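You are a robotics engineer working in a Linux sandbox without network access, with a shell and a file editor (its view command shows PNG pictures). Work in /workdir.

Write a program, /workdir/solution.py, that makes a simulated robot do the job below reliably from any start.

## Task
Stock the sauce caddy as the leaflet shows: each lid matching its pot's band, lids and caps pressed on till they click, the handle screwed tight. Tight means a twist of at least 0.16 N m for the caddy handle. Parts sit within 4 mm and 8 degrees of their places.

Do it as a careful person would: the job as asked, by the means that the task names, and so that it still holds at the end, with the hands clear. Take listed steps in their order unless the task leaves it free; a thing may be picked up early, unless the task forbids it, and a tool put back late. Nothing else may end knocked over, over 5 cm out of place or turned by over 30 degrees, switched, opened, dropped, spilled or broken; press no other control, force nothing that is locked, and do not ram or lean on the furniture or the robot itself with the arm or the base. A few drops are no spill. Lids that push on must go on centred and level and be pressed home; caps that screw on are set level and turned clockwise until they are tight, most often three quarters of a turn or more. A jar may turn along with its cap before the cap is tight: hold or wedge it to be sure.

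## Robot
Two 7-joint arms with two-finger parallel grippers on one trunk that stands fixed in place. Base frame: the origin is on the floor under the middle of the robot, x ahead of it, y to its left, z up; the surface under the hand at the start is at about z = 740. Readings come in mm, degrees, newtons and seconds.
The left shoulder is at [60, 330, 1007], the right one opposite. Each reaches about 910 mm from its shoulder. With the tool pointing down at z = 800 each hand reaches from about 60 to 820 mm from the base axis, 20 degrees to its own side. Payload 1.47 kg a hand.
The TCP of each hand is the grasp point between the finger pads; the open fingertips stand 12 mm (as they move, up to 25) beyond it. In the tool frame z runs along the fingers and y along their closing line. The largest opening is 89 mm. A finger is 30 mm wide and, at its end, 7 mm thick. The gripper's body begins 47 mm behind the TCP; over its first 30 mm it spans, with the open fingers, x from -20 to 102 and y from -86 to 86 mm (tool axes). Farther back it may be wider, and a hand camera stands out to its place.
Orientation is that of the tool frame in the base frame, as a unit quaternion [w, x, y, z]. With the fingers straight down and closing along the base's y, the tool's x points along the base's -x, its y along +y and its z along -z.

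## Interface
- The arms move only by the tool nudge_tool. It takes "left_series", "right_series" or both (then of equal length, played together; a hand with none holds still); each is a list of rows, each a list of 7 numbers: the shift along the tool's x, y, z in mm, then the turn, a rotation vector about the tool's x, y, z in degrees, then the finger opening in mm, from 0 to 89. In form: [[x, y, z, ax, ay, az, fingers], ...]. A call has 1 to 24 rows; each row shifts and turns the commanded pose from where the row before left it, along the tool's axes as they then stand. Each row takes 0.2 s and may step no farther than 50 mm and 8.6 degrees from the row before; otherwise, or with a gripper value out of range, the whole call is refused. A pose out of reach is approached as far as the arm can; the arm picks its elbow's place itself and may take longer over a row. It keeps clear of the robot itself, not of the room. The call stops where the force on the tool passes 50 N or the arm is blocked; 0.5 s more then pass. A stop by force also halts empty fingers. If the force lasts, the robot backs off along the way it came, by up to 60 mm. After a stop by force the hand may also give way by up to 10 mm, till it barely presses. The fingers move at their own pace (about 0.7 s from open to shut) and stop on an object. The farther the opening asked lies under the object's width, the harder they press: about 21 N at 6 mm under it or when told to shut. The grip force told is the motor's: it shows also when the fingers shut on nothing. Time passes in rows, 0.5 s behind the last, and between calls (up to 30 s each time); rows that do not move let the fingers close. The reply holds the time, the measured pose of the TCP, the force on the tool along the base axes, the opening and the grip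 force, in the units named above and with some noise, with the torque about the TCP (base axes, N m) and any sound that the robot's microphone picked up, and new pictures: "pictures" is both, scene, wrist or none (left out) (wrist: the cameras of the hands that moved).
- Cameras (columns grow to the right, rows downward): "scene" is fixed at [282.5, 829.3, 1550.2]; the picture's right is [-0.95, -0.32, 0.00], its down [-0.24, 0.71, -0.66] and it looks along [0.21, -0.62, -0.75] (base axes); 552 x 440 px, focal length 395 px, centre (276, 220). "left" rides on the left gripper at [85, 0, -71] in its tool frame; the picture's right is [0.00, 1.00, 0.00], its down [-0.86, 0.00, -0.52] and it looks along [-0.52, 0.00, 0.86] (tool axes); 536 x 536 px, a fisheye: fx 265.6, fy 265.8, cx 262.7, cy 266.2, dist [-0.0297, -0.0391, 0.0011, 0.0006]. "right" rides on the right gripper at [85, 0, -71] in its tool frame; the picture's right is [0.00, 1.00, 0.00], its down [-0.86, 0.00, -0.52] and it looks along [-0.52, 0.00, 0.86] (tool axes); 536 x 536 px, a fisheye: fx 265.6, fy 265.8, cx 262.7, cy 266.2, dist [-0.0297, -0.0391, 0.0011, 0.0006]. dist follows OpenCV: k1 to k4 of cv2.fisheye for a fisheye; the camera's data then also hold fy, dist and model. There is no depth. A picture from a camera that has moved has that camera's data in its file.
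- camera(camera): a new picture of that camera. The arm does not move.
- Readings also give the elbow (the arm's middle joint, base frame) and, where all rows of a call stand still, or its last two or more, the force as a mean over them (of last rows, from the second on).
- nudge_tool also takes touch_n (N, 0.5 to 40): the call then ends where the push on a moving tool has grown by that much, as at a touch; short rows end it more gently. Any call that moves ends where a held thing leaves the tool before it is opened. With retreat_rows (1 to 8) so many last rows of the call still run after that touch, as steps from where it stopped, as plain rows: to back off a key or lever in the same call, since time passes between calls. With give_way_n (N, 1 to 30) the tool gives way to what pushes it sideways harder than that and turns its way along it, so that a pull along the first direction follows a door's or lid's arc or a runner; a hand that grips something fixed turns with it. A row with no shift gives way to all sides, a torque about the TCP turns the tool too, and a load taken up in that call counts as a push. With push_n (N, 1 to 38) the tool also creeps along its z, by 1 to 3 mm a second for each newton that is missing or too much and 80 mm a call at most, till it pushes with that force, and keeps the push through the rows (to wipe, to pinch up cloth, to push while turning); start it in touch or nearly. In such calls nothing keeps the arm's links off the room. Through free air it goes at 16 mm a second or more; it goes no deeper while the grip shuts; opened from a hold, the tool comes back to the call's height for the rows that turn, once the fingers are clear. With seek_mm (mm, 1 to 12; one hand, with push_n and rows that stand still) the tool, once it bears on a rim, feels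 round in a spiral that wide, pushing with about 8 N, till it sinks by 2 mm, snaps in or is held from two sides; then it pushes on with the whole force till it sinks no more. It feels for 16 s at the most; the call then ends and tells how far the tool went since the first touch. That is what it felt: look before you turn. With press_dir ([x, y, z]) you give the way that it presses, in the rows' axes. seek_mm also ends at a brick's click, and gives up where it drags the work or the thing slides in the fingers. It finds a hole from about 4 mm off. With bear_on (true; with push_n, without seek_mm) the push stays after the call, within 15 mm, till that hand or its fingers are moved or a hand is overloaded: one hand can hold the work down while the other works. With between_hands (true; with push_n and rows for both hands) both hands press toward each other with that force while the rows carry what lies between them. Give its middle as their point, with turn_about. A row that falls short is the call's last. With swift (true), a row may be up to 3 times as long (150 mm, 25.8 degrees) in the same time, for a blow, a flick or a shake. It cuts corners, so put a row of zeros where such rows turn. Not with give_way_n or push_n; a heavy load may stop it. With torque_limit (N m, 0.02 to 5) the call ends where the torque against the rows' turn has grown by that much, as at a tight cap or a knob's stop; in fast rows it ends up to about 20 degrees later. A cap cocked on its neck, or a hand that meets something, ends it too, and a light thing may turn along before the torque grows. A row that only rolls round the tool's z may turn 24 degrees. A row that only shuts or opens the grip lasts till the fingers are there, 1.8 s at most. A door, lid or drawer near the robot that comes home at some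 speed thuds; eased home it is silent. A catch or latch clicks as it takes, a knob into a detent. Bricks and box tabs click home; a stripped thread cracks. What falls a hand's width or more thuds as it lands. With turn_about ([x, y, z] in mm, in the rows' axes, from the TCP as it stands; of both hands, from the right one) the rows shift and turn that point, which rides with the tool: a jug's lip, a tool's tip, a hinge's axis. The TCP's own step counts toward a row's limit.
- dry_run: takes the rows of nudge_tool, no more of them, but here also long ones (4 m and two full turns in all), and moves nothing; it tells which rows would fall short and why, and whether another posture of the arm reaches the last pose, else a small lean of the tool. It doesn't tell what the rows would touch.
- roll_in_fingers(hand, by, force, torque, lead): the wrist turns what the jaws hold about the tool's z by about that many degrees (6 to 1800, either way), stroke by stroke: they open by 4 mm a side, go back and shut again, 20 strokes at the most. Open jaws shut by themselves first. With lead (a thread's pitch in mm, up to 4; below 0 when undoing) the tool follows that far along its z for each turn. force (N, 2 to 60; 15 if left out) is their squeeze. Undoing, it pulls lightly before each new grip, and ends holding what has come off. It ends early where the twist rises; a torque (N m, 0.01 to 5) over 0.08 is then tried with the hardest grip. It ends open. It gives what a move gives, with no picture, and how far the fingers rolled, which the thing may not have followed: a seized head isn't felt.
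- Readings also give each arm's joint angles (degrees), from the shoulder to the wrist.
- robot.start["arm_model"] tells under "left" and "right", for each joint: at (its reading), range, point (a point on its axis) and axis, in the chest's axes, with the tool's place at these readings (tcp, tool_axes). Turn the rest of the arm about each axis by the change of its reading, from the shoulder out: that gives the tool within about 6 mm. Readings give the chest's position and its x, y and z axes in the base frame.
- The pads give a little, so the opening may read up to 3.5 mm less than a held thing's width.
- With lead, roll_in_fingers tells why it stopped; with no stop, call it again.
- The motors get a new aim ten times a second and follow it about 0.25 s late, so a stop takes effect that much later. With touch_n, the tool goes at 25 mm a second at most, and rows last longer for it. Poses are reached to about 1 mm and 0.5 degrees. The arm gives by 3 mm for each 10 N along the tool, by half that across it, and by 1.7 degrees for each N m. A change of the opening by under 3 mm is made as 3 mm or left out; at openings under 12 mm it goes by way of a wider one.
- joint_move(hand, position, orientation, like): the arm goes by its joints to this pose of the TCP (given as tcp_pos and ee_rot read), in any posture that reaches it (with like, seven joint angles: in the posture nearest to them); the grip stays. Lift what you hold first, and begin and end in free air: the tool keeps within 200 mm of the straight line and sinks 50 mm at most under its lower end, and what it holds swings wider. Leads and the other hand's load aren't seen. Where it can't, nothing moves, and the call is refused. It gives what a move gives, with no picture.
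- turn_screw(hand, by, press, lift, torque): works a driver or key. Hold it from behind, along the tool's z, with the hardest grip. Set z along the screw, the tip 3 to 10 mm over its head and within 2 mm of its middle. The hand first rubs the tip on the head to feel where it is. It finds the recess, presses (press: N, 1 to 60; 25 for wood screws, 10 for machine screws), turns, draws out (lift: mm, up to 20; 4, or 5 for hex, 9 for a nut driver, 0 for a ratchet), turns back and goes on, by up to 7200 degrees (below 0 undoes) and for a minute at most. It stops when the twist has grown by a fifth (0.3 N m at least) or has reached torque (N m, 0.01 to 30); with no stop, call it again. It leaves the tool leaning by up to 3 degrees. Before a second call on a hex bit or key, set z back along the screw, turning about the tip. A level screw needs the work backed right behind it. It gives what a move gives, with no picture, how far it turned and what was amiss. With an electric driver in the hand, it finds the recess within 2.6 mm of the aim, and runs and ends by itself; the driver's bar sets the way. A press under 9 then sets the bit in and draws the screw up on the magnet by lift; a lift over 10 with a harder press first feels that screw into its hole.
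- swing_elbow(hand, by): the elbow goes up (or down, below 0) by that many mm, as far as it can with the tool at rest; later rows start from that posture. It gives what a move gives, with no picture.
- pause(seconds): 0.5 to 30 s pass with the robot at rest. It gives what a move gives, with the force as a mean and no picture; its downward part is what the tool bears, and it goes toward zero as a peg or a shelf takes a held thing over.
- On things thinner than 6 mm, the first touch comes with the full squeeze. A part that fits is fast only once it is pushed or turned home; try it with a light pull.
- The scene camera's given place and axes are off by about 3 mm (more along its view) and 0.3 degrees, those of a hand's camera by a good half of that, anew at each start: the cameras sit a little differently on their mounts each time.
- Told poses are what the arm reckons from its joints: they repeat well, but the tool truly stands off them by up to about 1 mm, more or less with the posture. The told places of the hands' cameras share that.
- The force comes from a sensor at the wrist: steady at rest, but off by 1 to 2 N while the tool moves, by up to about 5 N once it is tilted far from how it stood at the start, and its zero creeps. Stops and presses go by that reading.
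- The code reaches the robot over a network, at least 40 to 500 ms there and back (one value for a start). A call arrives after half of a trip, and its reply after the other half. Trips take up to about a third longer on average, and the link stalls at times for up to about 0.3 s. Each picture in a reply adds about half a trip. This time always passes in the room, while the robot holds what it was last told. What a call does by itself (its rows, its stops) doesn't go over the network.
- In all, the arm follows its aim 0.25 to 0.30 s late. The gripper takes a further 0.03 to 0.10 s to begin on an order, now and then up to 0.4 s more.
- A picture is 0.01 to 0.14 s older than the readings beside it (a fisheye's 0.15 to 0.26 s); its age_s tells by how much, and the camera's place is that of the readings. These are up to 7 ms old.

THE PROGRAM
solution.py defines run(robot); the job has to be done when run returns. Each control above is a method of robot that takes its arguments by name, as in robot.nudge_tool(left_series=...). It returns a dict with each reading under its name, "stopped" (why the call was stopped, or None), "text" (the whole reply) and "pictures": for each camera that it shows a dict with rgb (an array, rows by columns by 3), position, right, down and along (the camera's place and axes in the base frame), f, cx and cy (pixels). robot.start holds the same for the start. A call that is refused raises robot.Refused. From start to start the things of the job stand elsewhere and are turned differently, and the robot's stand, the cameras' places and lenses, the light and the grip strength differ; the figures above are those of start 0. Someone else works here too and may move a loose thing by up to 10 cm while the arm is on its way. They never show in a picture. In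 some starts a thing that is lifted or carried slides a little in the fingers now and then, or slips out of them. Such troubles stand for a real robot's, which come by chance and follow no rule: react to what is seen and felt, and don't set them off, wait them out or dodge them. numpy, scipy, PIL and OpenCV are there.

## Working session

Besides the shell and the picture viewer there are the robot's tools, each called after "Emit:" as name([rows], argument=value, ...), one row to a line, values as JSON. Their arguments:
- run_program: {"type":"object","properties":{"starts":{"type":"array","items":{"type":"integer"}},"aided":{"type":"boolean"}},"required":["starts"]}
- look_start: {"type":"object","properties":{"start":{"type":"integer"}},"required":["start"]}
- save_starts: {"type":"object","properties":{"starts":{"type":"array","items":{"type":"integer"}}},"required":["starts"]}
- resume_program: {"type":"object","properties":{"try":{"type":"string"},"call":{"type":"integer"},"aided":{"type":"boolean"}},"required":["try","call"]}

Start 0 reads:
time_s: 0.0
left_tcp_pos: [458.2, 213.5, 992.5]
left_ee_rot: [0.0, 0.0, 1.0, 0.0]
left_contact_force: [0.0, 0.0, 0.0]
left_ft_torque: [0.0, 0.0, 0.0]
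left_width: 88.7
left_gripper_force: 0.0
left_joint angles: [80.8, -22.6, -56.9, 124.1, -20.1, 69.9, -146.8]
left_elbow: [90.0, 422.0, 1287.9]
right_tcp_pos: [377.8, -104.2, 1088.3]
right_ee_rot: [0.0, 0.0, 1.0, -0.002]
right_contact_force: [0.0, 0.0, 0.0]
right_ft_torque: [0.0, 0.0, 0.0]
right_width: 88.7
right_gripper_force: 0.1
right_joint angles: [50.5, -17.5, -12.5, 114.4, -4.0, 82.8, -140.9]
right_elbow: [43.9, -367.0, 1302.0]
chest position: [-0.0, -0.1, 1006.9]
chest axes: [[1.0, 0.0, 0.0], [0.0, 1.0, 0.0], [0.0, 0.0, 1.0]]
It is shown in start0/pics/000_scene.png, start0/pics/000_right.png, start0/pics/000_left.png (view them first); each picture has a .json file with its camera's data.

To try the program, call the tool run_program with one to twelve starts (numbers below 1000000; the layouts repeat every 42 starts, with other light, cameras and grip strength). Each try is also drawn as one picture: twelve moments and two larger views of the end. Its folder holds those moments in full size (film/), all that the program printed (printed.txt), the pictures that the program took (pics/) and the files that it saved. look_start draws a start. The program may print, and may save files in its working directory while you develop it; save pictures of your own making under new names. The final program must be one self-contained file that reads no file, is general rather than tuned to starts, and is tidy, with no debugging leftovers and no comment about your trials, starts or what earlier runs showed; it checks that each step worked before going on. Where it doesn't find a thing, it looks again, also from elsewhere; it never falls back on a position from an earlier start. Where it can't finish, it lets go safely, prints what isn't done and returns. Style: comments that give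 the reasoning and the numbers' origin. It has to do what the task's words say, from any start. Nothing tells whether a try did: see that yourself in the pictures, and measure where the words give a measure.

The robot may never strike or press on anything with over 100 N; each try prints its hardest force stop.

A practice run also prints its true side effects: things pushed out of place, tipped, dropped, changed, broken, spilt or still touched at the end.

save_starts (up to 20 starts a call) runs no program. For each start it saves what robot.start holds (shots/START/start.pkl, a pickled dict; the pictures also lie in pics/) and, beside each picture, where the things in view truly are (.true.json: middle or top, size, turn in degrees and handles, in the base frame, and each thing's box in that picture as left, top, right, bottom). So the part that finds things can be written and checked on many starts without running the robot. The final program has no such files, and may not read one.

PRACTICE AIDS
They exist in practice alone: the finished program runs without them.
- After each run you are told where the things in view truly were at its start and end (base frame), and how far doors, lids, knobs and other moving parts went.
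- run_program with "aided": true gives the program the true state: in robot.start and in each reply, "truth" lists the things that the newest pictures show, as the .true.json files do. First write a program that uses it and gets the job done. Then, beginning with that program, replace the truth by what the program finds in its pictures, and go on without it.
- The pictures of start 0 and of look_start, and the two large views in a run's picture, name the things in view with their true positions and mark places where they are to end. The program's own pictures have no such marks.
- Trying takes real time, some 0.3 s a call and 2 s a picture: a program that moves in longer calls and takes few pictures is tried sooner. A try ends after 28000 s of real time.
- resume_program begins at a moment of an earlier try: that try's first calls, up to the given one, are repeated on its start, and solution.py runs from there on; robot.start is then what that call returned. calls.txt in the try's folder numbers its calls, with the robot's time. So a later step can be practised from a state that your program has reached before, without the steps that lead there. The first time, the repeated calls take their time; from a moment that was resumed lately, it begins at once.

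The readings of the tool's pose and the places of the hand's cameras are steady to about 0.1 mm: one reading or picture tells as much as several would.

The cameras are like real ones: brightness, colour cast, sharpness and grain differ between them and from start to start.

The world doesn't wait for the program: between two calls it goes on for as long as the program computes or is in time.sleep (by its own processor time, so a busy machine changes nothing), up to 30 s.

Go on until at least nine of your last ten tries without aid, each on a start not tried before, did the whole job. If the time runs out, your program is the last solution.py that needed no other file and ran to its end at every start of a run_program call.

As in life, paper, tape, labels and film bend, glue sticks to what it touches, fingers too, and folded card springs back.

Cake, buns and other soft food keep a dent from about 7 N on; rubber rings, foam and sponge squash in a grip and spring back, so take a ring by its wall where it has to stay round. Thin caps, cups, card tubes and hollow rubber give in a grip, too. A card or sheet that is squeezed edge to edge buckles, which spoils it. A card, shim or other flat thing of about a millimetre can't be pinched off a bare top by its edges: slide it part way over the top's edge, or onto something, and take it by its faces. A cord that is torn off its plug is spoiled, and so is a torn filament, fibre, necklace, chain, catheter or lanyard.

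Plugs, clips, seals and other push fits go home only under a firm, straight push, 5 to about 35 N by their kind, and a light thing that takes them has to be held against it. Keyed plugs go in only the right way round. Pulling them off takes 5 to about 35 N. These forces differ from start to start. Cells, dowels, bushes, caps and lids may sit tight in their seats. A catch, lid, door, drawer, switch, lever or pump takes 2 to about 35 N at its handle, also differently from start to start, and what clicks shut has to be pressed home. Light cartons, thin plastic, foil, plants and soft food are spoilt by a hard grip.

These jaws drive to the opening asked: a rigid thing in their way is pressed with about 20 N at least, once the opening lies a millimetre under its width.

```bash
cd /workdir; ls -laR . | head -50; cat start0/pics/*.json; nproc; free -g; python3 -c "import cv2, scipy, numpy; print(cv2.__version__, scipy.__version__, numpy.__version__)"; pip list 2>/dev/null
```

```text
.:
total 16
drwxr-xr-x  4 agent agent 4096 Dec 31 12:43 .
drwxr-xr-x 22 root  root  4096 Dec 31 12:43 ..
drwxr-xr-x  2 agent agent 4096 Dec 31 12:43 pics
drwxr-xr-x  3 agent agent 4096 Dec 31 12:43 start0

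./pics:
total 8
drwxr-xr-x 2 agent agent 4096 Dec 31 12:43 .
drwxr-xr-x 4 agent agent 4096 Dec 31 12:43 ..

./start0:
total 12
drwxr-xr-x 3 agent agent 4096 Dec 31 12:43 .
drwxr-xr-x 4 agent agent 4096 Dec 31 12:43 ..
drwxr-xr-x 2 agent agent 4096 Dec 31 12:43 pics

./start0/pics:
total 1100
drwxr-xr-x 2 agent agent   4096 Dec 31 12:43 .
drwxr-xr-x 3 agent agent   4096 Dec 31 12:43 ..
-rw-r--r-- 1 agent agent    271 Jan  1  1970 000_left.json
-rw-r--r-- 1 agent agent 351971 Jan  1  1970 000_left.png
-rw-r--r-- 1 agent agent    272 Jan  1  1970 000_right.json
-rw-r--r-- 1 agent agent 379023 Jan  1  1970 000_right.png
-rw-r--r-- 1 agent agent    197 Jan  1  1970 000_scene.json
-rw-r--r-- 1 agent agent 372067 Jan  1  1970 000_scene.png
{"position": [373.0, 212.4, 1062.8], "right": [-0.0006, 1.0, -0.0007], "down": [0.8548, 0.0009, 0.5191], "along": [0.5191, -0.0003, -0.8548], "f": 265.6, "cx": 262.7, "cy": 266.2, "fy": 265.8, "dist": [-0.0297, -0.0391, 0.0011, 0.0006], "model": "fisheye", "age_s": 0.24}{"position": [293.0, -104.0, 1158.1], "right": [0.0003, 1.0, -0.0051], "down": [0.8547, 0.0024, 0.5191], "along": [0.5191, -0.0045, -0.8547], "f": 265.6, "cx": 262.7, "cy": 266.2, "fy": 265.8, "dist": [-0.0297, -0.0391, 0.0011, 0.0006], "model": "fisheye", "age_s": 0.241}{"position": [282.5, 829.3, 1550.2], "right": [-0.9467, -0.3222, 0.0], "down": [-0.2422, 0.7116, -0.6595], "along": [0.2125, -0.6244, -0.7517], "f": 395.4, "cx": 276.0, "cy": 220.0, "age_s": 0.127}2
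               total        used        free      shared  buff/cache   available
Mem:               3           0           3           0           0           3
Swap:              0           0           0
4.12.0 1.16.1 2.3.5
```

View /workdir/start0/pics/000_scene.png

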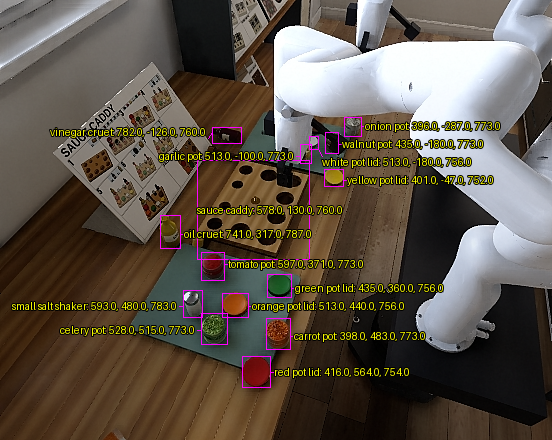

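View /workdir/start0/pics/000_right.png

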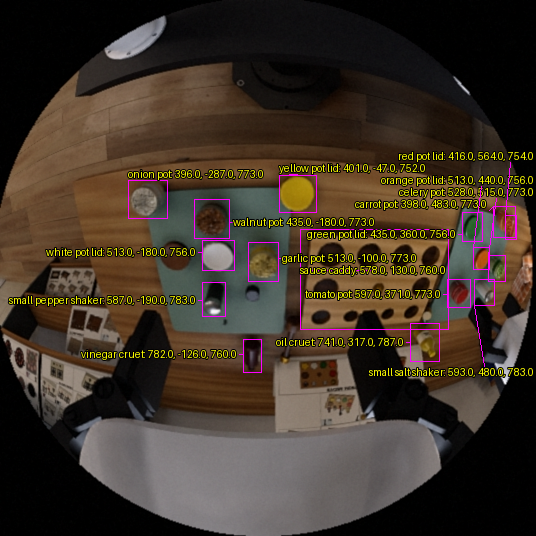

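View /workdir/start0/pics/000_left.png

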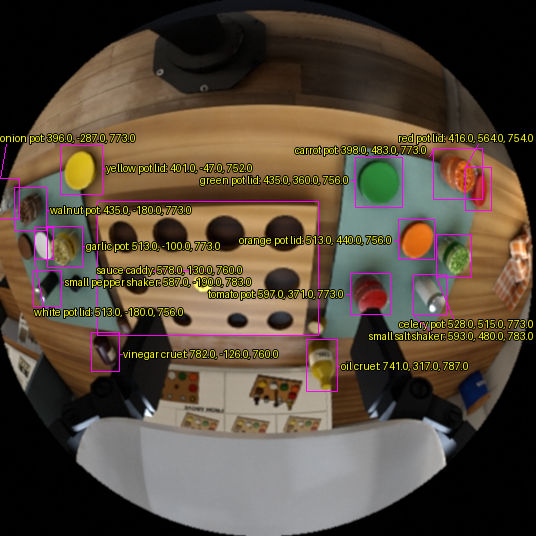

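Emit:
save_starts(starts=[0,1,2,3,4,5,6,7,8,9,10,11,12,13,14,15,16,17,18,19])

```text
shots/0: start.pkl, pics/000_scene.true.json, pics/000_right.true.json, pics/000_left.true.json
shots/1: start.pkl, pics/000_scene.true.json, pics/000_right.true.json, pics/000_left.true.json
shots/2: start.pkl, pics/000_scene.true.json, pics/000_right.true.json, pics/000_left.true.json
shots/3: start.pkl, pics/000_scene.true.json, pics/000_right.true.json, pics/000_left.true.json
shots/4: start.pkl, pics/000_scene.true.json, pics/000_right.true.json, pics/000_left.true.json
shots/5: start.pkl, pics/000_scene.true.json, pics/000_right.true.json, pics/000_left.true.json
shots/6: start.pkl, pics/000_scene.true.json, pics/000_right.true.json, pics/000_left.true.json
shots/7: start.pkl, pics/000_scene.true.json, pics/000_right.true.json, pics/000_left.true.json
shots/8: start.pkl, pics/000_scene.true.json, pics/000_right.true.json, pics/000_left.true.json
shots/9: start.pkl, pics/000_scene.true.json, pics/000_right.true.json, pics/000_left.true.json
shots/10: start.pkl, pics/000_scene.true.json, pics/000_right.true.json, pics/000_left.true.json
shots/11: start.pkl, pics/000_scene.true.json, pics/000_right.true.json, pics/000_left.true.json
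shots/12: start.pkl, pics/000_scene.true.json, pics/000_right.true.json, pics/000_left.true.json
shots/13: start.pkl, pics/000_scene.true.json, pics/000_right.true.json, pics/000_left.true.json
shots/14: start.pkl, pics/000_scene.true.json, pics/000_right.true.json, pics/000_left.true.json
shots/15: start.pkl, pics/000_scene.true.json, pics/000_right.true.json, pics/000_left.true.json
shots/16: start.pkl, pics/000_scene.true.json, pics/000_right.true.json, pics/000_left.true.json
shots/17: start.pkl, pics/000_scene.true.json, pics/000_right.true.json, pics/000_left.true.json
shots/18: start.pkl, pics/000_scene.true.json, pics/000_right.true.json, pics/000_left.true.json
shots/19: start.pkl, pics/000_scene.true.json, pics/000_right.true.json, pics/000_left.true.json
```

Emit:
look_start(start=1)

```text
time_s: 0.0
left_tcp_pos: [371.8, 122.5, 1075.9]
left_ee_rot: [-0.001, -0.002, 1.0, -0.002]
left_contact_force: [0.0, 0.0, 0.0]
left_ft_torque: [0.0, 0.0, 0.0]
left_width: 89.0
left_gripper_force: 0.1
left_joint angles: [61.0, -22.1, -22.2, 119.1, -8.1, 81.6, -138.4]
left_elbow: [45.8, 396.9, 1297.1]
right_tcp_pos: [425.4, -182.4, 1073.6]
right_ee_rot: [0.0, 0.0, 1.0, 0.0]
right_contact_force: [0.0, 0.0, 0.0]
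right_ft_torque: [0.0, 0.0, 0.0]
right_width: 89.0
right_gripper_force: 0.0
right_joint angles: [82.8, -27.5, -47.8, 115.6, -20.1, 84.1, -139.4]
right_elbow: [86.0, -438.0, 1282.9]
chest position: [-0.1, 0.1, 1007.0]
chest axes: [[1.0, 0.0004, 0.0], [-0.0004, 1.0, 0.0], [0.0, 0.0, 1.0]]
pictures: runs/002_start1/pics/000_scene.png, runs/002_start1/pics/000_right.png, runs/002_start1/pics/000_left.png
```

```bash
cd /workdir; ls -R shots/0 runs; cat shots/0/pics/000_scene.true.json; echo; cat shots/0/pics/000_right.true.json; echo; python3 -c "
import pickle
s=pickle.load(open('shots/0/start.pkl','rb'))
for k,v in s.items():
    if k=='pictures':
        for c,p in v.items(): print(c,{a:(b if a!='rgb' else b.shape) for a,b in p.items()})
    else: print(k,repr(v))
"
```

```text
runs:
002_start1

runs/002_start1:
pics

runs/002_start1/pics:
000_left.json
000_left.png
000_right.json
000_right.png
000_scene.json
000_scene.png

shots/0:
pics
start.pkl

shots/0/pics:
000_left.json
000_left.png
000_left.true.json
000_right.json
000_right.png
000_right.true.json
000_scene.json
000_scene.png
000_scene.true.json
{"time_s": 0.0, "things": [{"name": "sauce caddy", "centre": [578.0, 130.0, 760.0], "size": [300.0, 216.0, 40.0], "yaw": -90.0, "tilt": 0, "foot_top_z": [740.0, 780.0], "box": [197, 160, 309, 259]}, {"name": "carrot pot", "centre": [398.0, 483.0, 773.0], "size": [49.0, 49.0, 46.0], "yaw": -90.0, "tilt": 0, "foot_top_z": [750.0, 796.0], "box": [266, 318, 290, 349]}, {"name": "celery pot", "centre": [528.0, 515.0, 773.0], "size": [49.0, 49.0, 46.0], "yaw": 147.0, "tilt": 0, "foot_top_z": [750.0, 796.0], "box": [201, 313, 227, 344]}, {"name": "onion pot", "centre": [396.0, -287.0, 773.0], "size": [49.0, 49.0, 46.0], "yaw": -140.0, "tilt": 0, "foot_top_z": [750.0, 796.0], "box":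 [344, 117, 361, 136]}, {"name": "garlic pot", "centre": [513.0, -100.0, 773.0], "size": [49.0, 49.0, 46.0], "yaw": -90.0, "tilt": 0, "foot_top_z": [750.0, 796.0], "box": [300, 144, 311, 163]}, {"name": "tomato pot", "centre": [597.0, 371.0, 773.0], "size": [49.0, 49.0, 46.0], "yaw": -110.0, "tilt": 0, "foot_top_z": [750.0, 796.0], "box": [201, 252, 224, 280]}, {"name": "walnut pot", "centre": [435.0, -180.0, 773.0], "size": [49.0, 49.0, 46.0], "yaw": -90.0, "tilt": 0, "foot_top_z": [750.0, 796.0], "box": [325, 132, 338, 153]}, {"name": "oil cruet", "centre": [741.0, 317.0, 787.0], "size": [40.0, 40.0, 95.0], "yaw": -90.0, "tilt": 0, "foot_top_z": [740.0, 835.0], "box": [160, 215, 180, 248]}, {"name": "vinegar cruet", "centre": [782.0, -126.0, 760.0], "size": [40.0, 40.0, 95.0], "yaw": 87.0, "tilt": 90, "foot_top_z": [733.0, 787.0], "box": [212, 127, 241, 143]}, {"name": "small salt shaker", "centre": [593.0, 480.0, 783.0], "size": [32.0, 32.0, 66.0], "yaw": -90.0, "tilt": 0, "foot_top_z": [750.0, 816.0], "box": [183, 290, 202, 317]}, {"name": "small pepper shaker", "centre": [587.0, -190.0, 783.0], "size": [32.0, 32.0, 66.0], "yaw": 134.0, "tilt": 0, "foot_top_z": [750.0, 816.0]}, {"name": "orange pot lid", "centre": [513.0, 440.0, 756.0], "size": [56.0, 56.0, 12.0], "yaw": -90.0, "tilt": 0, "foot_top_z": [750.0, 762.0], "box": [222, 293, 248, 317]}, {"name": "green pot lid", "centre": [435.0, 360.0, 756.0], "size": [56.0, 56.0, 12.0], "yaw": -90.0, "tilt": 0, "foot_top_z": [750.0, 762.0], "box": [267, 274, 291, 297]}, {"name": "white pot lid", "centre": [513.0, -180.0, 756.0], "size": [56.0, 56.0, 12.0], "yaw": -90.0, "tilt": 0, "foot_top_z": [750.0, 762.0], "box": [309, 136, 318, 149]}, {"name": "yellow pot lid", "centre": [401.0, -47.0, 752.0], "size": [56.0, 56.0, 12.0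], "yaw": 158.0, "tilt": 13, "foot_top_z": [737.0, 766.0], "box": [324, 169, 343, 186]}, {"name": "red pot lid", "centre": [416.0, 564.0, 754.0], "size": [56.0, 56.0, 12.0], "yaw": -43.0, "tilt": 18, "foot_top_z": [737.0, 771.0], "box": [242, 356, 270, 387]}]}
{"time_s": 0.0, "things": [{"name": "sauce caddy", "centre": [578.0, 130.0, 760.0], "size": [300.0, 216.0, 40.0], "yaw": -90.0, "tilt": 0, "foot_top_z": [740.0, 780.0], "box": [300, 229, 448, 329]}, {"name": "carrot pot", "centre": [398.0, 483.0, 773.0], "size": [49.0, 49.0, 46.0], "yaw": -90.0, "tilt": 0, "foot_top_z": [750.0, 796.0], "box": [493, 206, 515, 237]}, {"name": "celery pot", "centre": [528.0, 515.0, 773.0], "size": [49.0, 49.0, 46.0], "yaw": 147.0, "tilt": 0, "foot_top_z": [750.0, 796.0], "box": [488, 255, 505, 281]}, {"name": "onion pot", "centre": [396.0, -287.0, 773.0], "size": [49.0, 49.0, 46.0], "yaw": -140.0, "tilt": 0, "foot_top_z": [750.0, 796.0], "box": [128, 180, 167, 218]}, {"name": "garlic pot", "centre": [513.0, -100.0, 773.0], "size": [49.0, 49.0, 46.0], "yaw": -90.0, "tilt": 0, "foot_top_z": [750.0, 796.0], "box": [248, 242, 278, 281]}, {"name": "tomato pot", "centre": [597.0, 371.0, 773.0], "size": [49.0, 49.0, 46.0], "yaw": -110.0, "tilt": 0, "foot_top_z": [750.0, 796.0], "box": [447, 279, 470, 307]}, {"name": "walnut pot", "centre": [435.0, -180.0, 773.0], "size": [49.0, 49.0, 46.0], "yaw": -90.0, "tilt": 0, "foot_top_z": [750.0, 796.0], "box": [194, 199, 229, 238]}, {"name": "oil cruet", "centre": [741.0, 317.0, 787.0], "size": [40.0, 40.0, 95.0], "yaw": -90.0, "tilt": 0, "foot_top_z": [740.0, 835.0], "box": [410, 323, 439, 361]}, {"name": "vinegar cruet", "centre": [782.0, -126.0, 760.0], "size": [40.0, 40.0, 95.0], "yaw": 87.0, "tilt": 90, "foot_top_z": [733.0, 787.0], "box": [243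, 339, 261, 372]}, {"name": "small salt shaker", "centre": [593.0, 480.0, 783.0], "size": [32.0, 32.0, 66.0], "yaw": -90.0, "tilt": 0, "foot_top_z": [750.0, 816.0], "box": [474, 279, 494, 305]}, {"name": "small pepper shaker", "centre": [587.0, -190.0, 783.0], "size": [32.0, 32.0, 66.0], "yaw": 134.0, "tilt": 0, "foot_top_z": [750.0, 816.0], "box": [202, 282, 225, 316]}, {"name": "orange pot lid", "centre": [513.0, 440.0, 756.0], "size": [56.0, 56.0, 12.0], "yaw": -90.0, "tilt": 0, "foot_top_z": [750.0, 762.0], "box": [473, 247, 489, 269]}, {"name": "green pot lid", "centre": [435.0, 360.0, 756.0], "size": [56.0, 56.0, 12.0], "yaw": -90.0, "tilt": 0, "foot_top_z": [750.0, 762.0], "box": [462, 212, 482, 241]}, {"name": "white pot lid", "centre": [513.0, -180.0, 756.0], "size": [56.0, 56.0, 12.0], "yaw": -90.0, "tilt": 0, "foot_top_z": [750.0, 762.0], "box": [202, 240, 234, 270]}, {"name": "yellow pot lid", "centre": [401.0, -47.0, 752.0], "size": [56.0, 56.0, 12.0], "yaw": 158.0, "tilt": 13, "foot_top_z": [737.0, 766.0], "box": [279, 175, 316, 212]}, {"name": "red pot lid", "centre": [416.0, 564.0, 754.0], "size": [56.0, 56.0, 12.0], "yaw": -43.0, "tilt": 18, "foot_top_z": [737.0, 771.0], "box": [505, 215, 516, 239]}]}
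stopped None
text 'time_s: 0.0\nleft_tcp_pos: [458.2, 213.5, 992.5]\nleft_ee_rot: [0.0, 0.0, 1.0, 0.0]\nleft_contact_force: [0.0, 0.0, 0.0]\nleft_ft_torque: [0.0, 0.0, 0.0]\nleft_width: 88.7\nleft_gripper_force: 0.0\nleft_joint angles: [80.8, -22.6, -56.9, 124.1, -20.1, 69.9, -146.8]\nleft_elbow: [90.0, 422.0, 1287.9]\nright_tcp_pos: [377.8, -104.2, 1088.3]\nright_ee_rot: [0.0, 0.0, 1.0, -0.002]\nright_contact_force: [0.0, 0.0, 0.0]\nright_ft_torque: [0.0, 0.0, 0.0]\nright_width: 88.7\nright_gripper_force: 0.1\nright_joint angles: [50.5, -17.5, -12.5, 114.4, -4.0, 82.8, -140.9]\nright_elbow: [43.9, -367.0, 1302.0]\nchest position: [-0.0, -0.1, 1006.9]\nchest axes: [[1.0, 0.0, 0.0], [0.0, 1.0, 0.0], [0.0, 0.0, 1.0]]'
time_s 0.0
left_tcp_pos [458.2, 213.5, 992.5]
left_ee_rot [0.0, 0.0, 1.0, 0.0]
left_contact_force [0.0, 0.0, 0.0]
left_ft_torque [0.0, 0.0, 0.0]
left_width 88.7
left_gripper_force 0.0
left_joint angles [80.8, -22.6, -56.9, 124.1, -20.1, 69.9, -146.8]
left_elbow [90.0, 422.0, 1287.9]
right_tcp_pos [377.8, -104.2, 1088.3]
right_ee_rot [0.0, 0.0, 1.0, -0.002]
right_contact_force [0.0, 0.0, 0.0]
right_ft_torque [0.0, 0.0, 0.0]
right_width 88.7
right_gripper_force 0.1
right_joint angles [50.5, -17.5, -12.5, 114.4, -4.0, 82.8, -140.9]
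right_elbow [43.9, -367.0, 1302.0]
chest position [-0.0, -0.1, 1006.9]
chest axes [[1.0, 0.0, 0.0], [0.0, 1.0, 0.0], [0.0, 0.0, 1.0]]
scene {'position': array([ 282.5,  829.3, 1550.2]), 'right': array([-0.9467, -0.3222,  0.    ]), 'down': array([-0.2422,  0.7116, -0.6595]), 'along': array([ 0.2125, -0.6244, -0.7517]), 'f': 395.4, 'cx': 276.0, 'cy': 220.0, 'age_s': 0.127, 'rgb': (440, 552, 3)}
right {'position': array([ 293. , -104. , 1158.1]), 'right': array([ 3.0e-04,  1.0e+00, -5.1e-03]), 'down': array([0.8547, 0.0024, 0.5191]), 'along': array([ 0.5191, -0.0045, -0.8547]), 'f': 265.6, 'cx': 262.7, 'cy': 266.2, 'fy': 265.8, 'dist': array([-0.0297, -0.0391,  0.0011,  0.0006]), 'model': 'fisheye', 'age_s': 0.241, 'rgb': (536, 536, 3)}
left {'position': array([ 373. ,  212.4, 1062.8]), 'right': array([-6.e-04,  1.e+00, -7.e-04]), 'down': array([0.8548, 0.0009, 0.5191]), 'along': array([ 5.191e-01, -3.000e-04, -8.548e-01]), 'f': 265.6, 'cx': 262.7, 'cy': 266.2, 'fy': 265.8, 'dist': array([-0.0297, -0.0391,  0.0011,  0.0006]), 'model': 'fisheye', 'age_s': 0.24, 'rgb': (536, 536, 3)}
arm_model {'left': {'at': [80.76, -22.61, -56.92, 124.11, -20.1, 69.86, -146.83], 'range': [[-175.0, 175.0], [-116.0, 118.0], [-175.0, 175.0], [-3.0, 181.0], [-175.0, 175.0], [-95.0, 178.0], [-175.0, 175.0]], 'point': [[60.0, 330.0, 0.0], [60.0, 330.0, 0.0], [41.9, 441.2, 270.5], [89.6, 422.1, 281.5], [394.4, 255.0, 232.1], [394.4, 255.0, 232.1], [458.1, 213.5, 135.1]], 'axis': [[0.0, 0.0, -1.0], [0.987, 0.1606, 0.0], [0.0617, -0.3794, -0.9232], [0.4145, 0.8511, -0.3221], [-0.7864, 0.5131, 0.3439], [0.5467, 0.8373, 0.0006], [-0.0007, -0.0003, 1.0]], 'slides': [False, False, False, False, False, False, False], 'tcp': [458.2, 213.5, -14.7], 'tool_axes': [[-1.0, -0.0005, -0.0007], [-0.0005, 1.0, 0.0003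], [0.0007, 0.0003, -1.0]]}, 'right': {'at': [50.51, -17.49, -12.52, 114.39, -3.97, 82.85, -140.91], 'range': [[-175.0, 175.0], [-116.0, 118.0], [-175.0, 175.0], [-3.0, 181.0], [-175.0, 175.0], [-95.0, 178.0], [-175.0, 175.0]], 'point': [[60.0, -330.0, 0.0], [60.0, -330.0, 0.0], [4.0, -397.9, 279.5], [43.9, -367.5, 294.9], [318.6, -151.3, 328.2], [318.6, -151.3, 328.2], [377.7, -103.8, 231.0]], 'axis': [[0.0, 0.0, 1.0], [-0.7718, 0.6359, 0.0], [-0.1911, -0.2319, 0.9538], [-0.622, 0.7803, 0.0651], [0.7705, 0.6247, -0.1266], [-0.6301, 0.7765, -0.0036], [0.0006, -0.0042, -1.0]], 'slides': [False, False, False, False, False, False, False], 'tcp': [377.8, -104.4, 81.2], 'tool_axes': [[-1.0, 0.0005, -0.0006], [0.0005, 1.0, -0.0042], [0.0006, -0.0042, -1.0]]}}
```

View /workdir/runs/002_start1/pics/000_scene.png

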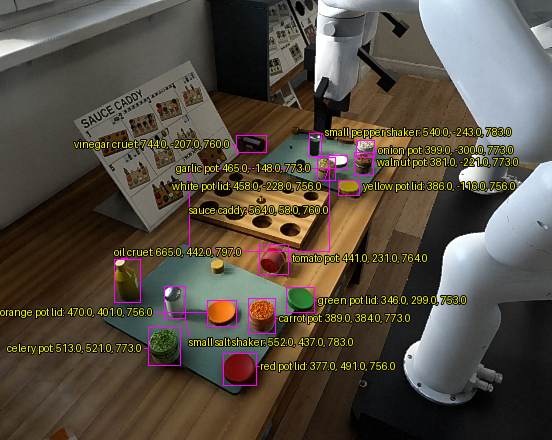

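View /workdir/runs/002_start1/pics/000_left.png

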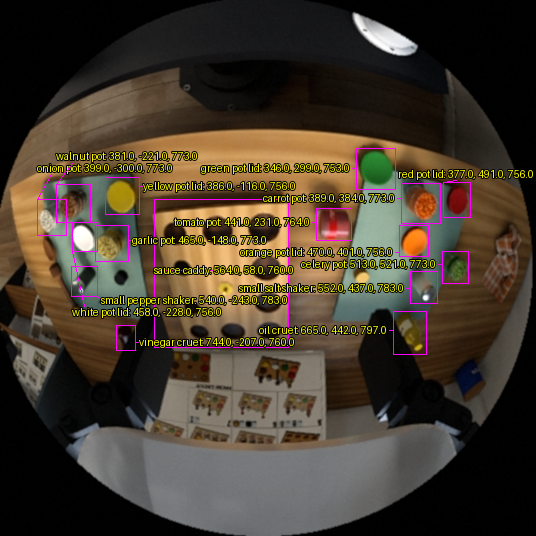

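```bash
cd /workdir; ls; cat > tab.py <<'E'
import json,glob,sys
def truth(s):
    d={}
    for c in ('scene','left','right'):
        for t in json.load(open(f'shots/{s}/pics/000_{c}.true.json'))['things']:
            d[t['name']]=t
    return d
if __name__=='__main__':
  for s in sys.argv[1:]:
    print('---',s)
    for n,t in truth(s).items():
        print(' ',n,t['centre'],t['size'],t['yaw'],t['tilt'],{k:v for k,v in t.items() if k not in('name','centre','size','yaw','tilt','box','foot_top_z')})
E
python3 tab.py 1 2 3
```

```text
pics
runs
shots
start0
--- 1
  sauce caddy [564.0, 58.0, 760.0] [300.0, 216.0, 40.0] -177.0 0 {}
  carrot pot [389.0, 384.0, 773.0] [49.0, 49.0, 46.0] -117.0 0 {}
  celery pot [513.0, 521.0, 773.0] [49.0, 49.0, 46.0] 144.0 0 {}
  onion pot [399.0, -300.0, 773.0] [49.0, 49.0, 46.0] -125.0 0 {}
  garlic pot [465.0, -148.0, 773.0] [49.0, 49.0, 46.0] -95.0 0 {}
  tomato pot [441.0, 231.0, 764.0] [49.0, 49.0, 46.0] -179.0 90 {}
  walnut pot [381.0, -221.0, 773.0] [49.0, 49.0, 46.0] -95.0 0 {}
  oil cruet [665.0, 442.0, 797.0] [40.0, 40.0, 95.0] 22.0 0 {}
  vinegar cruet [744.0, -207.0, 760.0] [40.0, 40.0, 95.0] 87.0 90 {}
  small salt shaker [552.0, 437.0, 783.0] [32.0, 32.0, 66.0] -93.0 0 {}
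  small pepper shaker [540.0, -243.0, 783.0] [32.0, 32.0, 66.0] 161.0 0 {}
  orange pot lid [470.0, 401.0, 756.0] [56.0, 56.0, 12.0] -93.0 0 {}
  green pot lid [346.0, 299.0, 753.0] [56.0, 56.0, 12.0] -114.0 15 {}
  white pot lid [458.0, -228.0, 756.0] [56.0, 56.0, 12.0] -95.0 0 {}
  yellow pot lid [386.0, -116.0, 756.0] [56.0, 56.0, 12.0] -146.0 0 {}
  red pot lid [377.0, 491.0, 756.0] [56.0, 56.0, 12.0] -140.0 0 {}
--- 2
  sauce caddy [617.0, 83.0, 760.0] [300.0, 216.0, 40.0] -3.0 0 {}
  carrot pot [423.0, 388.0, 773.0] [49.0, 49.0, 46.0] -114.0 0 {}
  celery pot [590.0, 336.0, 773.0] [49.0, 49.0, 46.0] 166.0 0 {}
  onion pot [379.0, -227.0, 769.0] [49.0, 49.0, 46.0] 38.0 21 {}
  garlic pot [511.0, -92.0, 770.0] [49.0, 49.0, 46.0] -71.0 24 {}
  tomato pot [509.0, 221.0, 764.0] [49.0, 49.0, 46.0] -3.0 90 {}
  walnut pot [470.0, -233.0, 773.0] [49.0, 49.0, 46.0] -71.0 0 {}
  oil cruet [611.0, 421.0, 797.0] [40.0, 40.0, 95.0] 156.0 0 {}
  vinegar cruet [738.0, -367.0, 787.0] [40.0, 40.0, 95.0] -102.0 0 {}
  small salt shaker [528.0, 440.0, 783.0] [32.0, 32.0, 66.0] -117.0 0 {}
  small pepper shaker [598.0, -303.0, 783.0] [32.0, 32.0, 66.0] 127.0 0 {}
  orange pot lid [565.0, 521.0, 754.0] [56.0, 56.0, 12.0] -103.0 18 {}
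  green pot lid [400.0, 275.0, 753.0] [56.0, 56.0, 12.0] 166.0 15 {}
  white pot lid [603.0, -210.0, 756.0] [56.0, 56.0, 12.0] -135.0 0 {}
  yellow pot lid [427.0, -125.0, 756.0] [56.0, 56.0, 12.0] -171.0 0 {}
  red pot lid [453.0, 465.0, 756.0] [56.0, 56.0, 12.0] 86.0 0 {}
--- 3
  sauce caddy [428.0, 130.0, 760.0] [300.0, 216.0, 40.0] -90.0 0 {}
  carrot pot [270.0, 430.0, 773.0] [49.0, 49.0, 46.0] -89.0 0 {}
  celery pot [426.0, 537.0, 773.0] [49.0, 49.0, 46.0] -136.0 0 {}
  onion pot [285.0, -260.0, 773.0] [49.0, 49.0, 46.0] -90.0 0 {}
  garlic pot [357.0, -60.0, 773.0] [49.0, 49.0, 46.0] 82.0 0 {}
  tomato pot [371.0, 330.0, 773.0] [49.0, 49.0, 46.0] 26.0 0 {}
  walnut pot [248.0, -183.0, 773.0] [49.0, 49.0, 46.0] -54.0 0 {}
  oil cruet [576.0, 627.0, 760.0] [40.0, 40.0, 95.0] 157.0 90 {}
  vinegar cruet [553.0, -144.0, 797.0] [40.0, 40.0, 95.0] -94.0 0 {}
  small salt shaker [430.0, 450.0, 783.0] [32.0, 32.0, 66.0] -33.0 0 {}
  small pepper shaker [443.0, -220.0, 783.0] [32.0, 32.0, 66.0] -90.0 0 {}
  orange pot lid [348.0, 431.0, 756.0] [56.0, 56.0, 12.0] -89.0 0 {}
  green pot lid [272.0, 350.0, 756.0] [56.0, 56.0, 12.0] -89.0 0 {}
  white pot lid [363.0, -180.0, 756.0] [56.0, 56.0, 12.0] -90.0 0 {}
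  yellow pot lid [241.0, -56.0, 752.0] [56.0, 56.0, 12.0] 173.0 13 {}
  red pot lid [328.0, 558.0, 755.0] [56.0, 56.0, 12.0] 56.0 21 {}
```

Emit:
save_starts(starts=[20,21,22,23,24,25,26,27,28,29,30,31,32,33,34,35,36,37,38,39])

```text
shots/20: start.pkl, pics/000_scene.true.json, pics/000_right.true.json, pics/000_left.true.json
shots/21: start.pkl, pics/000_scene.true.json, pics/000_right.true.json, pics/000_left.true.json
shots/22: start.pkl, pics/000_scene.true.json, pics/000_right.true.json, pics/000_left.true.json
shots/23: start.pkl, pics/000_scene.true.json, pics/000_right.true.json, pics/000_left.true.json
shots/24: start.pkl, pics/000_scene.true.json, pics/000_right.true.json, pics/000_left.true.json
shots/25: start.pkl, pics/000_scene.true.json, pics/000_right.true.json, pics/000_left.true.json
shots/26: start.pkl, pics/000_scene.true.json, pics/000_right.true.json, pics/000_left.true.json
shots/27: start.pkl, pics/000_scene.true.json, pics/000_right.true.json, pics/000_left.true.json
shots/28: start.pkl, pics/000_scene.true.json, pics/000_right.true.json, pics/000_left.true.json
shots/29: start.pkl, pics/000_scene.true.json, pics/000_right.true.json, pics/000_left.true.json
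shots/30: start.pkl, pics/000_scene.true.json, pics/000_right.true.json, pics/000_left.true.json
shots/31: start.pkl, pics/000_scene.true.json, pics/000_right.true.json, pics/000_left.true.json
shots/32: start.pkl, pics/000_scene.true.json, pics/000_right.true.json, pics/000_left.true.json
shots/33: start.pkl, pics/000_scene.true.json, pics/000_right.true.json, pics/000_left.true.json
shots/34: start.pkl, pics/000_scene.true.json, pics/000_right.true.json, pics/000_left.true.json
shots/35: start.pkl, pics/000_scene.true.json, pics/000_right.true.json, pics/000_left.true.json
shots/36: start.pkl, pics/000_scene.true.json, pics/000_right.true.json, pics/000_left.true.json
shots/37: start.pkl, pics/000_scene.true.json, pics/000_right.true.json, pics/000_left.true.json
shots/38: start.pkl, pics/000_scene.true.json, pics/000_right.true.json, pics/000_left.true.json
shots/39: start.pkl, pics/000_scene.true.json, pics/000_right.true.json, pics/000_left.true.json
```

Emit:
save_starts(starts=[40,41])

```text
shots/40: start.pkl, pics/000_scene.true.json, pics/000_right.true.json, pics/000_left.true.json
shots/41: start.pkl, pics/000_scene.true.json, pics/000_right.true.json, pics/000_left.true.json
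```

```bash
cd /workdir; cat > tab2.py <<'E'
from tab import truth
import collections
names=collections.Counter()
for s in range(42):
    d=truth(s); names.update(d.keys())
    c=d['sauce caddy']
    print(s,'caddy',c['centre'],c['yaw'],c['tilt'],'|',', '.join(f"{n.replace('small ','').replace('pot lid','L')} {t['tilt']}@({t['centre'][0]:.0f},{t['centre'][1]:.0f},{t['centre'][2]:.0f})" for n,t in d.items() if t['tilt']>2))
print(names)
E
python3 tab2.py
```

```text
0 caddy [578.0, 130.0, 760.0] -90.0 0 | vinegar cruet 90@(782,-126,760), yellow L 13@(401,-47,752), red L 18@(416,564,754)
1 caddy [564.0, 58.0, 760.0] -177.0 0 | tomato pot 90@(441,231,764), vinegar cruet 90@(744,-207,760), green L 15@(346,299,753)
2 caddy [617.0, 83.0, 760.0] -3.0 0 | onion pot 21@(379,-227,769), garlic pot 24@(511,-92,770), tomato pot 90@(509,221,764), orange L 18@(565,521,754), green L 15@(400,275,753)
3 caddy [428.0, 130.0, 760.0] -90.0 0 | oil cruet 90@(576,627,760), yellow L 13@(241,-56,752), red L 21@(328,558,755)
4 caddy [536.0, 72.0, 760.0] -92.0 0 | celery pot 22@(486,529,769), walnut pot 22@(376,-316,769), green L 16@(384,298,754), red L 13@(406,522,752)
5 caddy [428.0, -20.0, 760.0] -90.0 0 | green L 16@(253,200,753), red L 15@(240,386,753)
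6 caddy [531.0, 194.0, 760.0] 175.0 0 | white L 21@(595,-258,755)
7 caddy [559.0, 148.0, 760.0] -164.0 0 | onion pot 17@(331,-319,768), orange L 16@(544,575,754), red L 19@(362,556,755)
8 caddy [535.0, 194.0, 760.0] -91.0 0 | onion pot 90@(354,-307,764), oil cruet 90@(718,678,760), vinegar cruet 90@(723,-213,760), orange L 21@(553,618,755), green L 18@(345,387,754), yellow L 20@(360,-9,755)
9 caddy [438.0, 39.0, 760.0] -91.0 0 | celery pot 46@(440,493,771), walnut pot 21@(228,-287,769), yellow L 15@(241,-156,753)
10 caddy [429.0, 183.0, 760.0] 2.0 0 | carrot pot 20@(228,496,769), onion pot 19@(266,-273,769), green L 16@(263,363,753), red L 13@(233,600,752)
11 caddy [591.0, 24.0, 760.0] 173.0 0 | oil cruet 57@(766,292,781), red L 14@(409,471,753)
12 caddy [572.0, 147.0, 760.0] -4.0 0 | oil cruet 90@(727,357,760), green L 14@(348,320,752)
13 caddy [421.0, 82.0, 760.0] -86.0 0 | 
14 caddy [528.0, 30.0, 760.0] -90.0 0 | walnut pot 20@(327,-289,769), vinegar cruet 90@(742,-343,760), green L 13@(357,205,752), yellow L 17@(350,-168,754), red L 19@(373,469,755)
15 caddy [531.0, 40.0, 760.0] -92.0 0 | celery pot 19@(463,479,769), vinegar cruet 90@(724,-469,760), green L 13@(347,219,752), white L 17@(544,-411,754)
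16 caddy [578.0, 180.0, 760.0] -90.0 0 | green L 13@(390,372,752), red L 16@(396,598,753)
17 caddy [537.0, 156.0, 760.0] 3.0 0 | onion pot 19@(544,-321,769), walnut pot 20@(327,-196,769), yellow L 15@(345,-70,753)
18 caddy [399.0, -37.0, 760.0] 179.0 0 | tomato pot 90@(344,123,764), green L 13@(243,171,752)
19 caddy [555.0, 126.0, 760.0] 95.0 0 | walnut pot 19@(327,-193,769)
20 caddy [393.0, 39.0, 760.0] -98.0 0 | celery pot 19@(404,481,769), onion pot 19@(321,-421,769), oil cruet 90@(694,261,760), red L 11@(285,471,751)
21 caddy [532.0, 38.0, 760.0] -177.0 0 | celery pot 90@(500,560,764), salt shaker 90@(584,548,756), red L 14@(393,521,752)
22 caddy [646.0, 25.0, 760.0] -89.0 0 | oil cruet 90@(852,492,760)
23 caddy [526.0, 75.0, 760.0] -90.0 0 | yellow L 15@(359,-105,753)
24 caddy [402.0, 17.0, 760.0] -10.0 0 | green L 18@(265,220,754), yellow L 21@(241,-200,756), red L 18@(263,458,754)
25 caddy [488.0, 104.0, 760.0] -15.0 0 | onion pot 18@(330,-318,768), walnut pot 21@(329,-185,769), vinegar cruet 90@(731,-202,760), green L 13@(348,318,752)
26 caddy [500.0, 81.0, 760.0] -87.0 0 | green L 16@(306,277,753), yellow L 13@(309,-97,752)
27 caddy [518.0, 99.0, 760.0] -176.0 0 | green L 19@(289,298,755)
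28 caddy [388.0, -16.0, 760.0] -4.0 0 | garlic pot 18@(474,-188,768), tomato pot 23@(351,153,770), vinegar cruet 90@(489,-533,760), green L 20@(252,181,755), red L 21@(275,421,755)
29 caddy [478.0, 80.0, 760.0] -90.0 0 | yellow L 19@(322,-93,755), red L 17@(318,522,754)
30 caddy [432.0, 28.0, 760.0] -90.0 0 | green L 18@(236,265,754), red L 13@(254,473,752)
31 caddy [491.0, 90.0, 760.0] -88.0 0 | celery pot 90@(443,560,764), onion pot 19@(278,-308,769)
32 caddy [480.0, 156.0, 760.0] -170.0 0 | celery pot 21@(480,579,769)
33 caddy [554.0, 81.0, 760.0] -88.0 0 | salt shaker 90@(589,564,756), green L 18@(387,295,754), red L 17@(433,523,754)
34 caddy [428.0, 27.0, 760.0] -95.0 0 | green L 18@(243,239,755), yellow L 14@(239,-183,753), red L 17@(265,466,754)
35 caddy [441.0, 28.0, 760.0] -93.0 0 | onion pot 90@(250,-451,765), yellow L 13@(244,-154,752)
36 caddy [450.0, 80.0, 760.0] -164.0 0 | onion pot 45@(302,-378,771), pepper shaker 90@(501,-403,756)
37 caddy [344.0, 135.0, 760.0] -89.0 0 | celery pot 18@(333,582,769), vinegar cruet 90@(592,-380,760)
38 caddy [413.0, 80.0, 760.0] 6.0 0 | oil cruet 90@(448,596,760), vinegar cruet 80@(532,-54,767)
39 caddy [646.0, 41.0, 760.0] -92.0 0 | pepper shaker 58@(624,-128,770)
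40 caddy [552.0, 186.0, 760.0] -90.0 0 | vinegar cruet 90@(643,-331,760), green L 15@(362,362,753)
41 caddy [530.0, 79.0, 760.0] -89.0 0 | onion pot 20@(328,-333,769)
Counter({'sauce caddy': 42, 'carrot pot': 42, 'celery pot': 42, 'onion pot': 42, 'garlic pot': 42, 'tomato pot': 42, 'walnut pot': 42, 'oil cruet': 42, 'vinegar cruet': 42, 'small salt shaker': 42, 'small pepper shaker': 42, 'orange pot lid': 42, 'green pot lid': 42, 'white pot lid': 42, 'yellow pot lid': 42, 'red pot lid': 42})
```

```bash
cd /workdir; mkdir -p v; python3 -c "
from PIL import Image
im=Image.open('shots/1/pics/000_scene.png'); im.resize((1656,1320),Image.LANCZOS).save('v/a.png')
W=Image.new('RGB',(552*3,440*3))
for i,s in enumerate([2,3,8,9,11,21,36,38,39]):
    W.paste(Image.open(f'shots/{s}/pics/000_scene.png'),(552*(i%3),440*(i//3)))
W.save('v/b.png')
"
```

```text
(no output)
```

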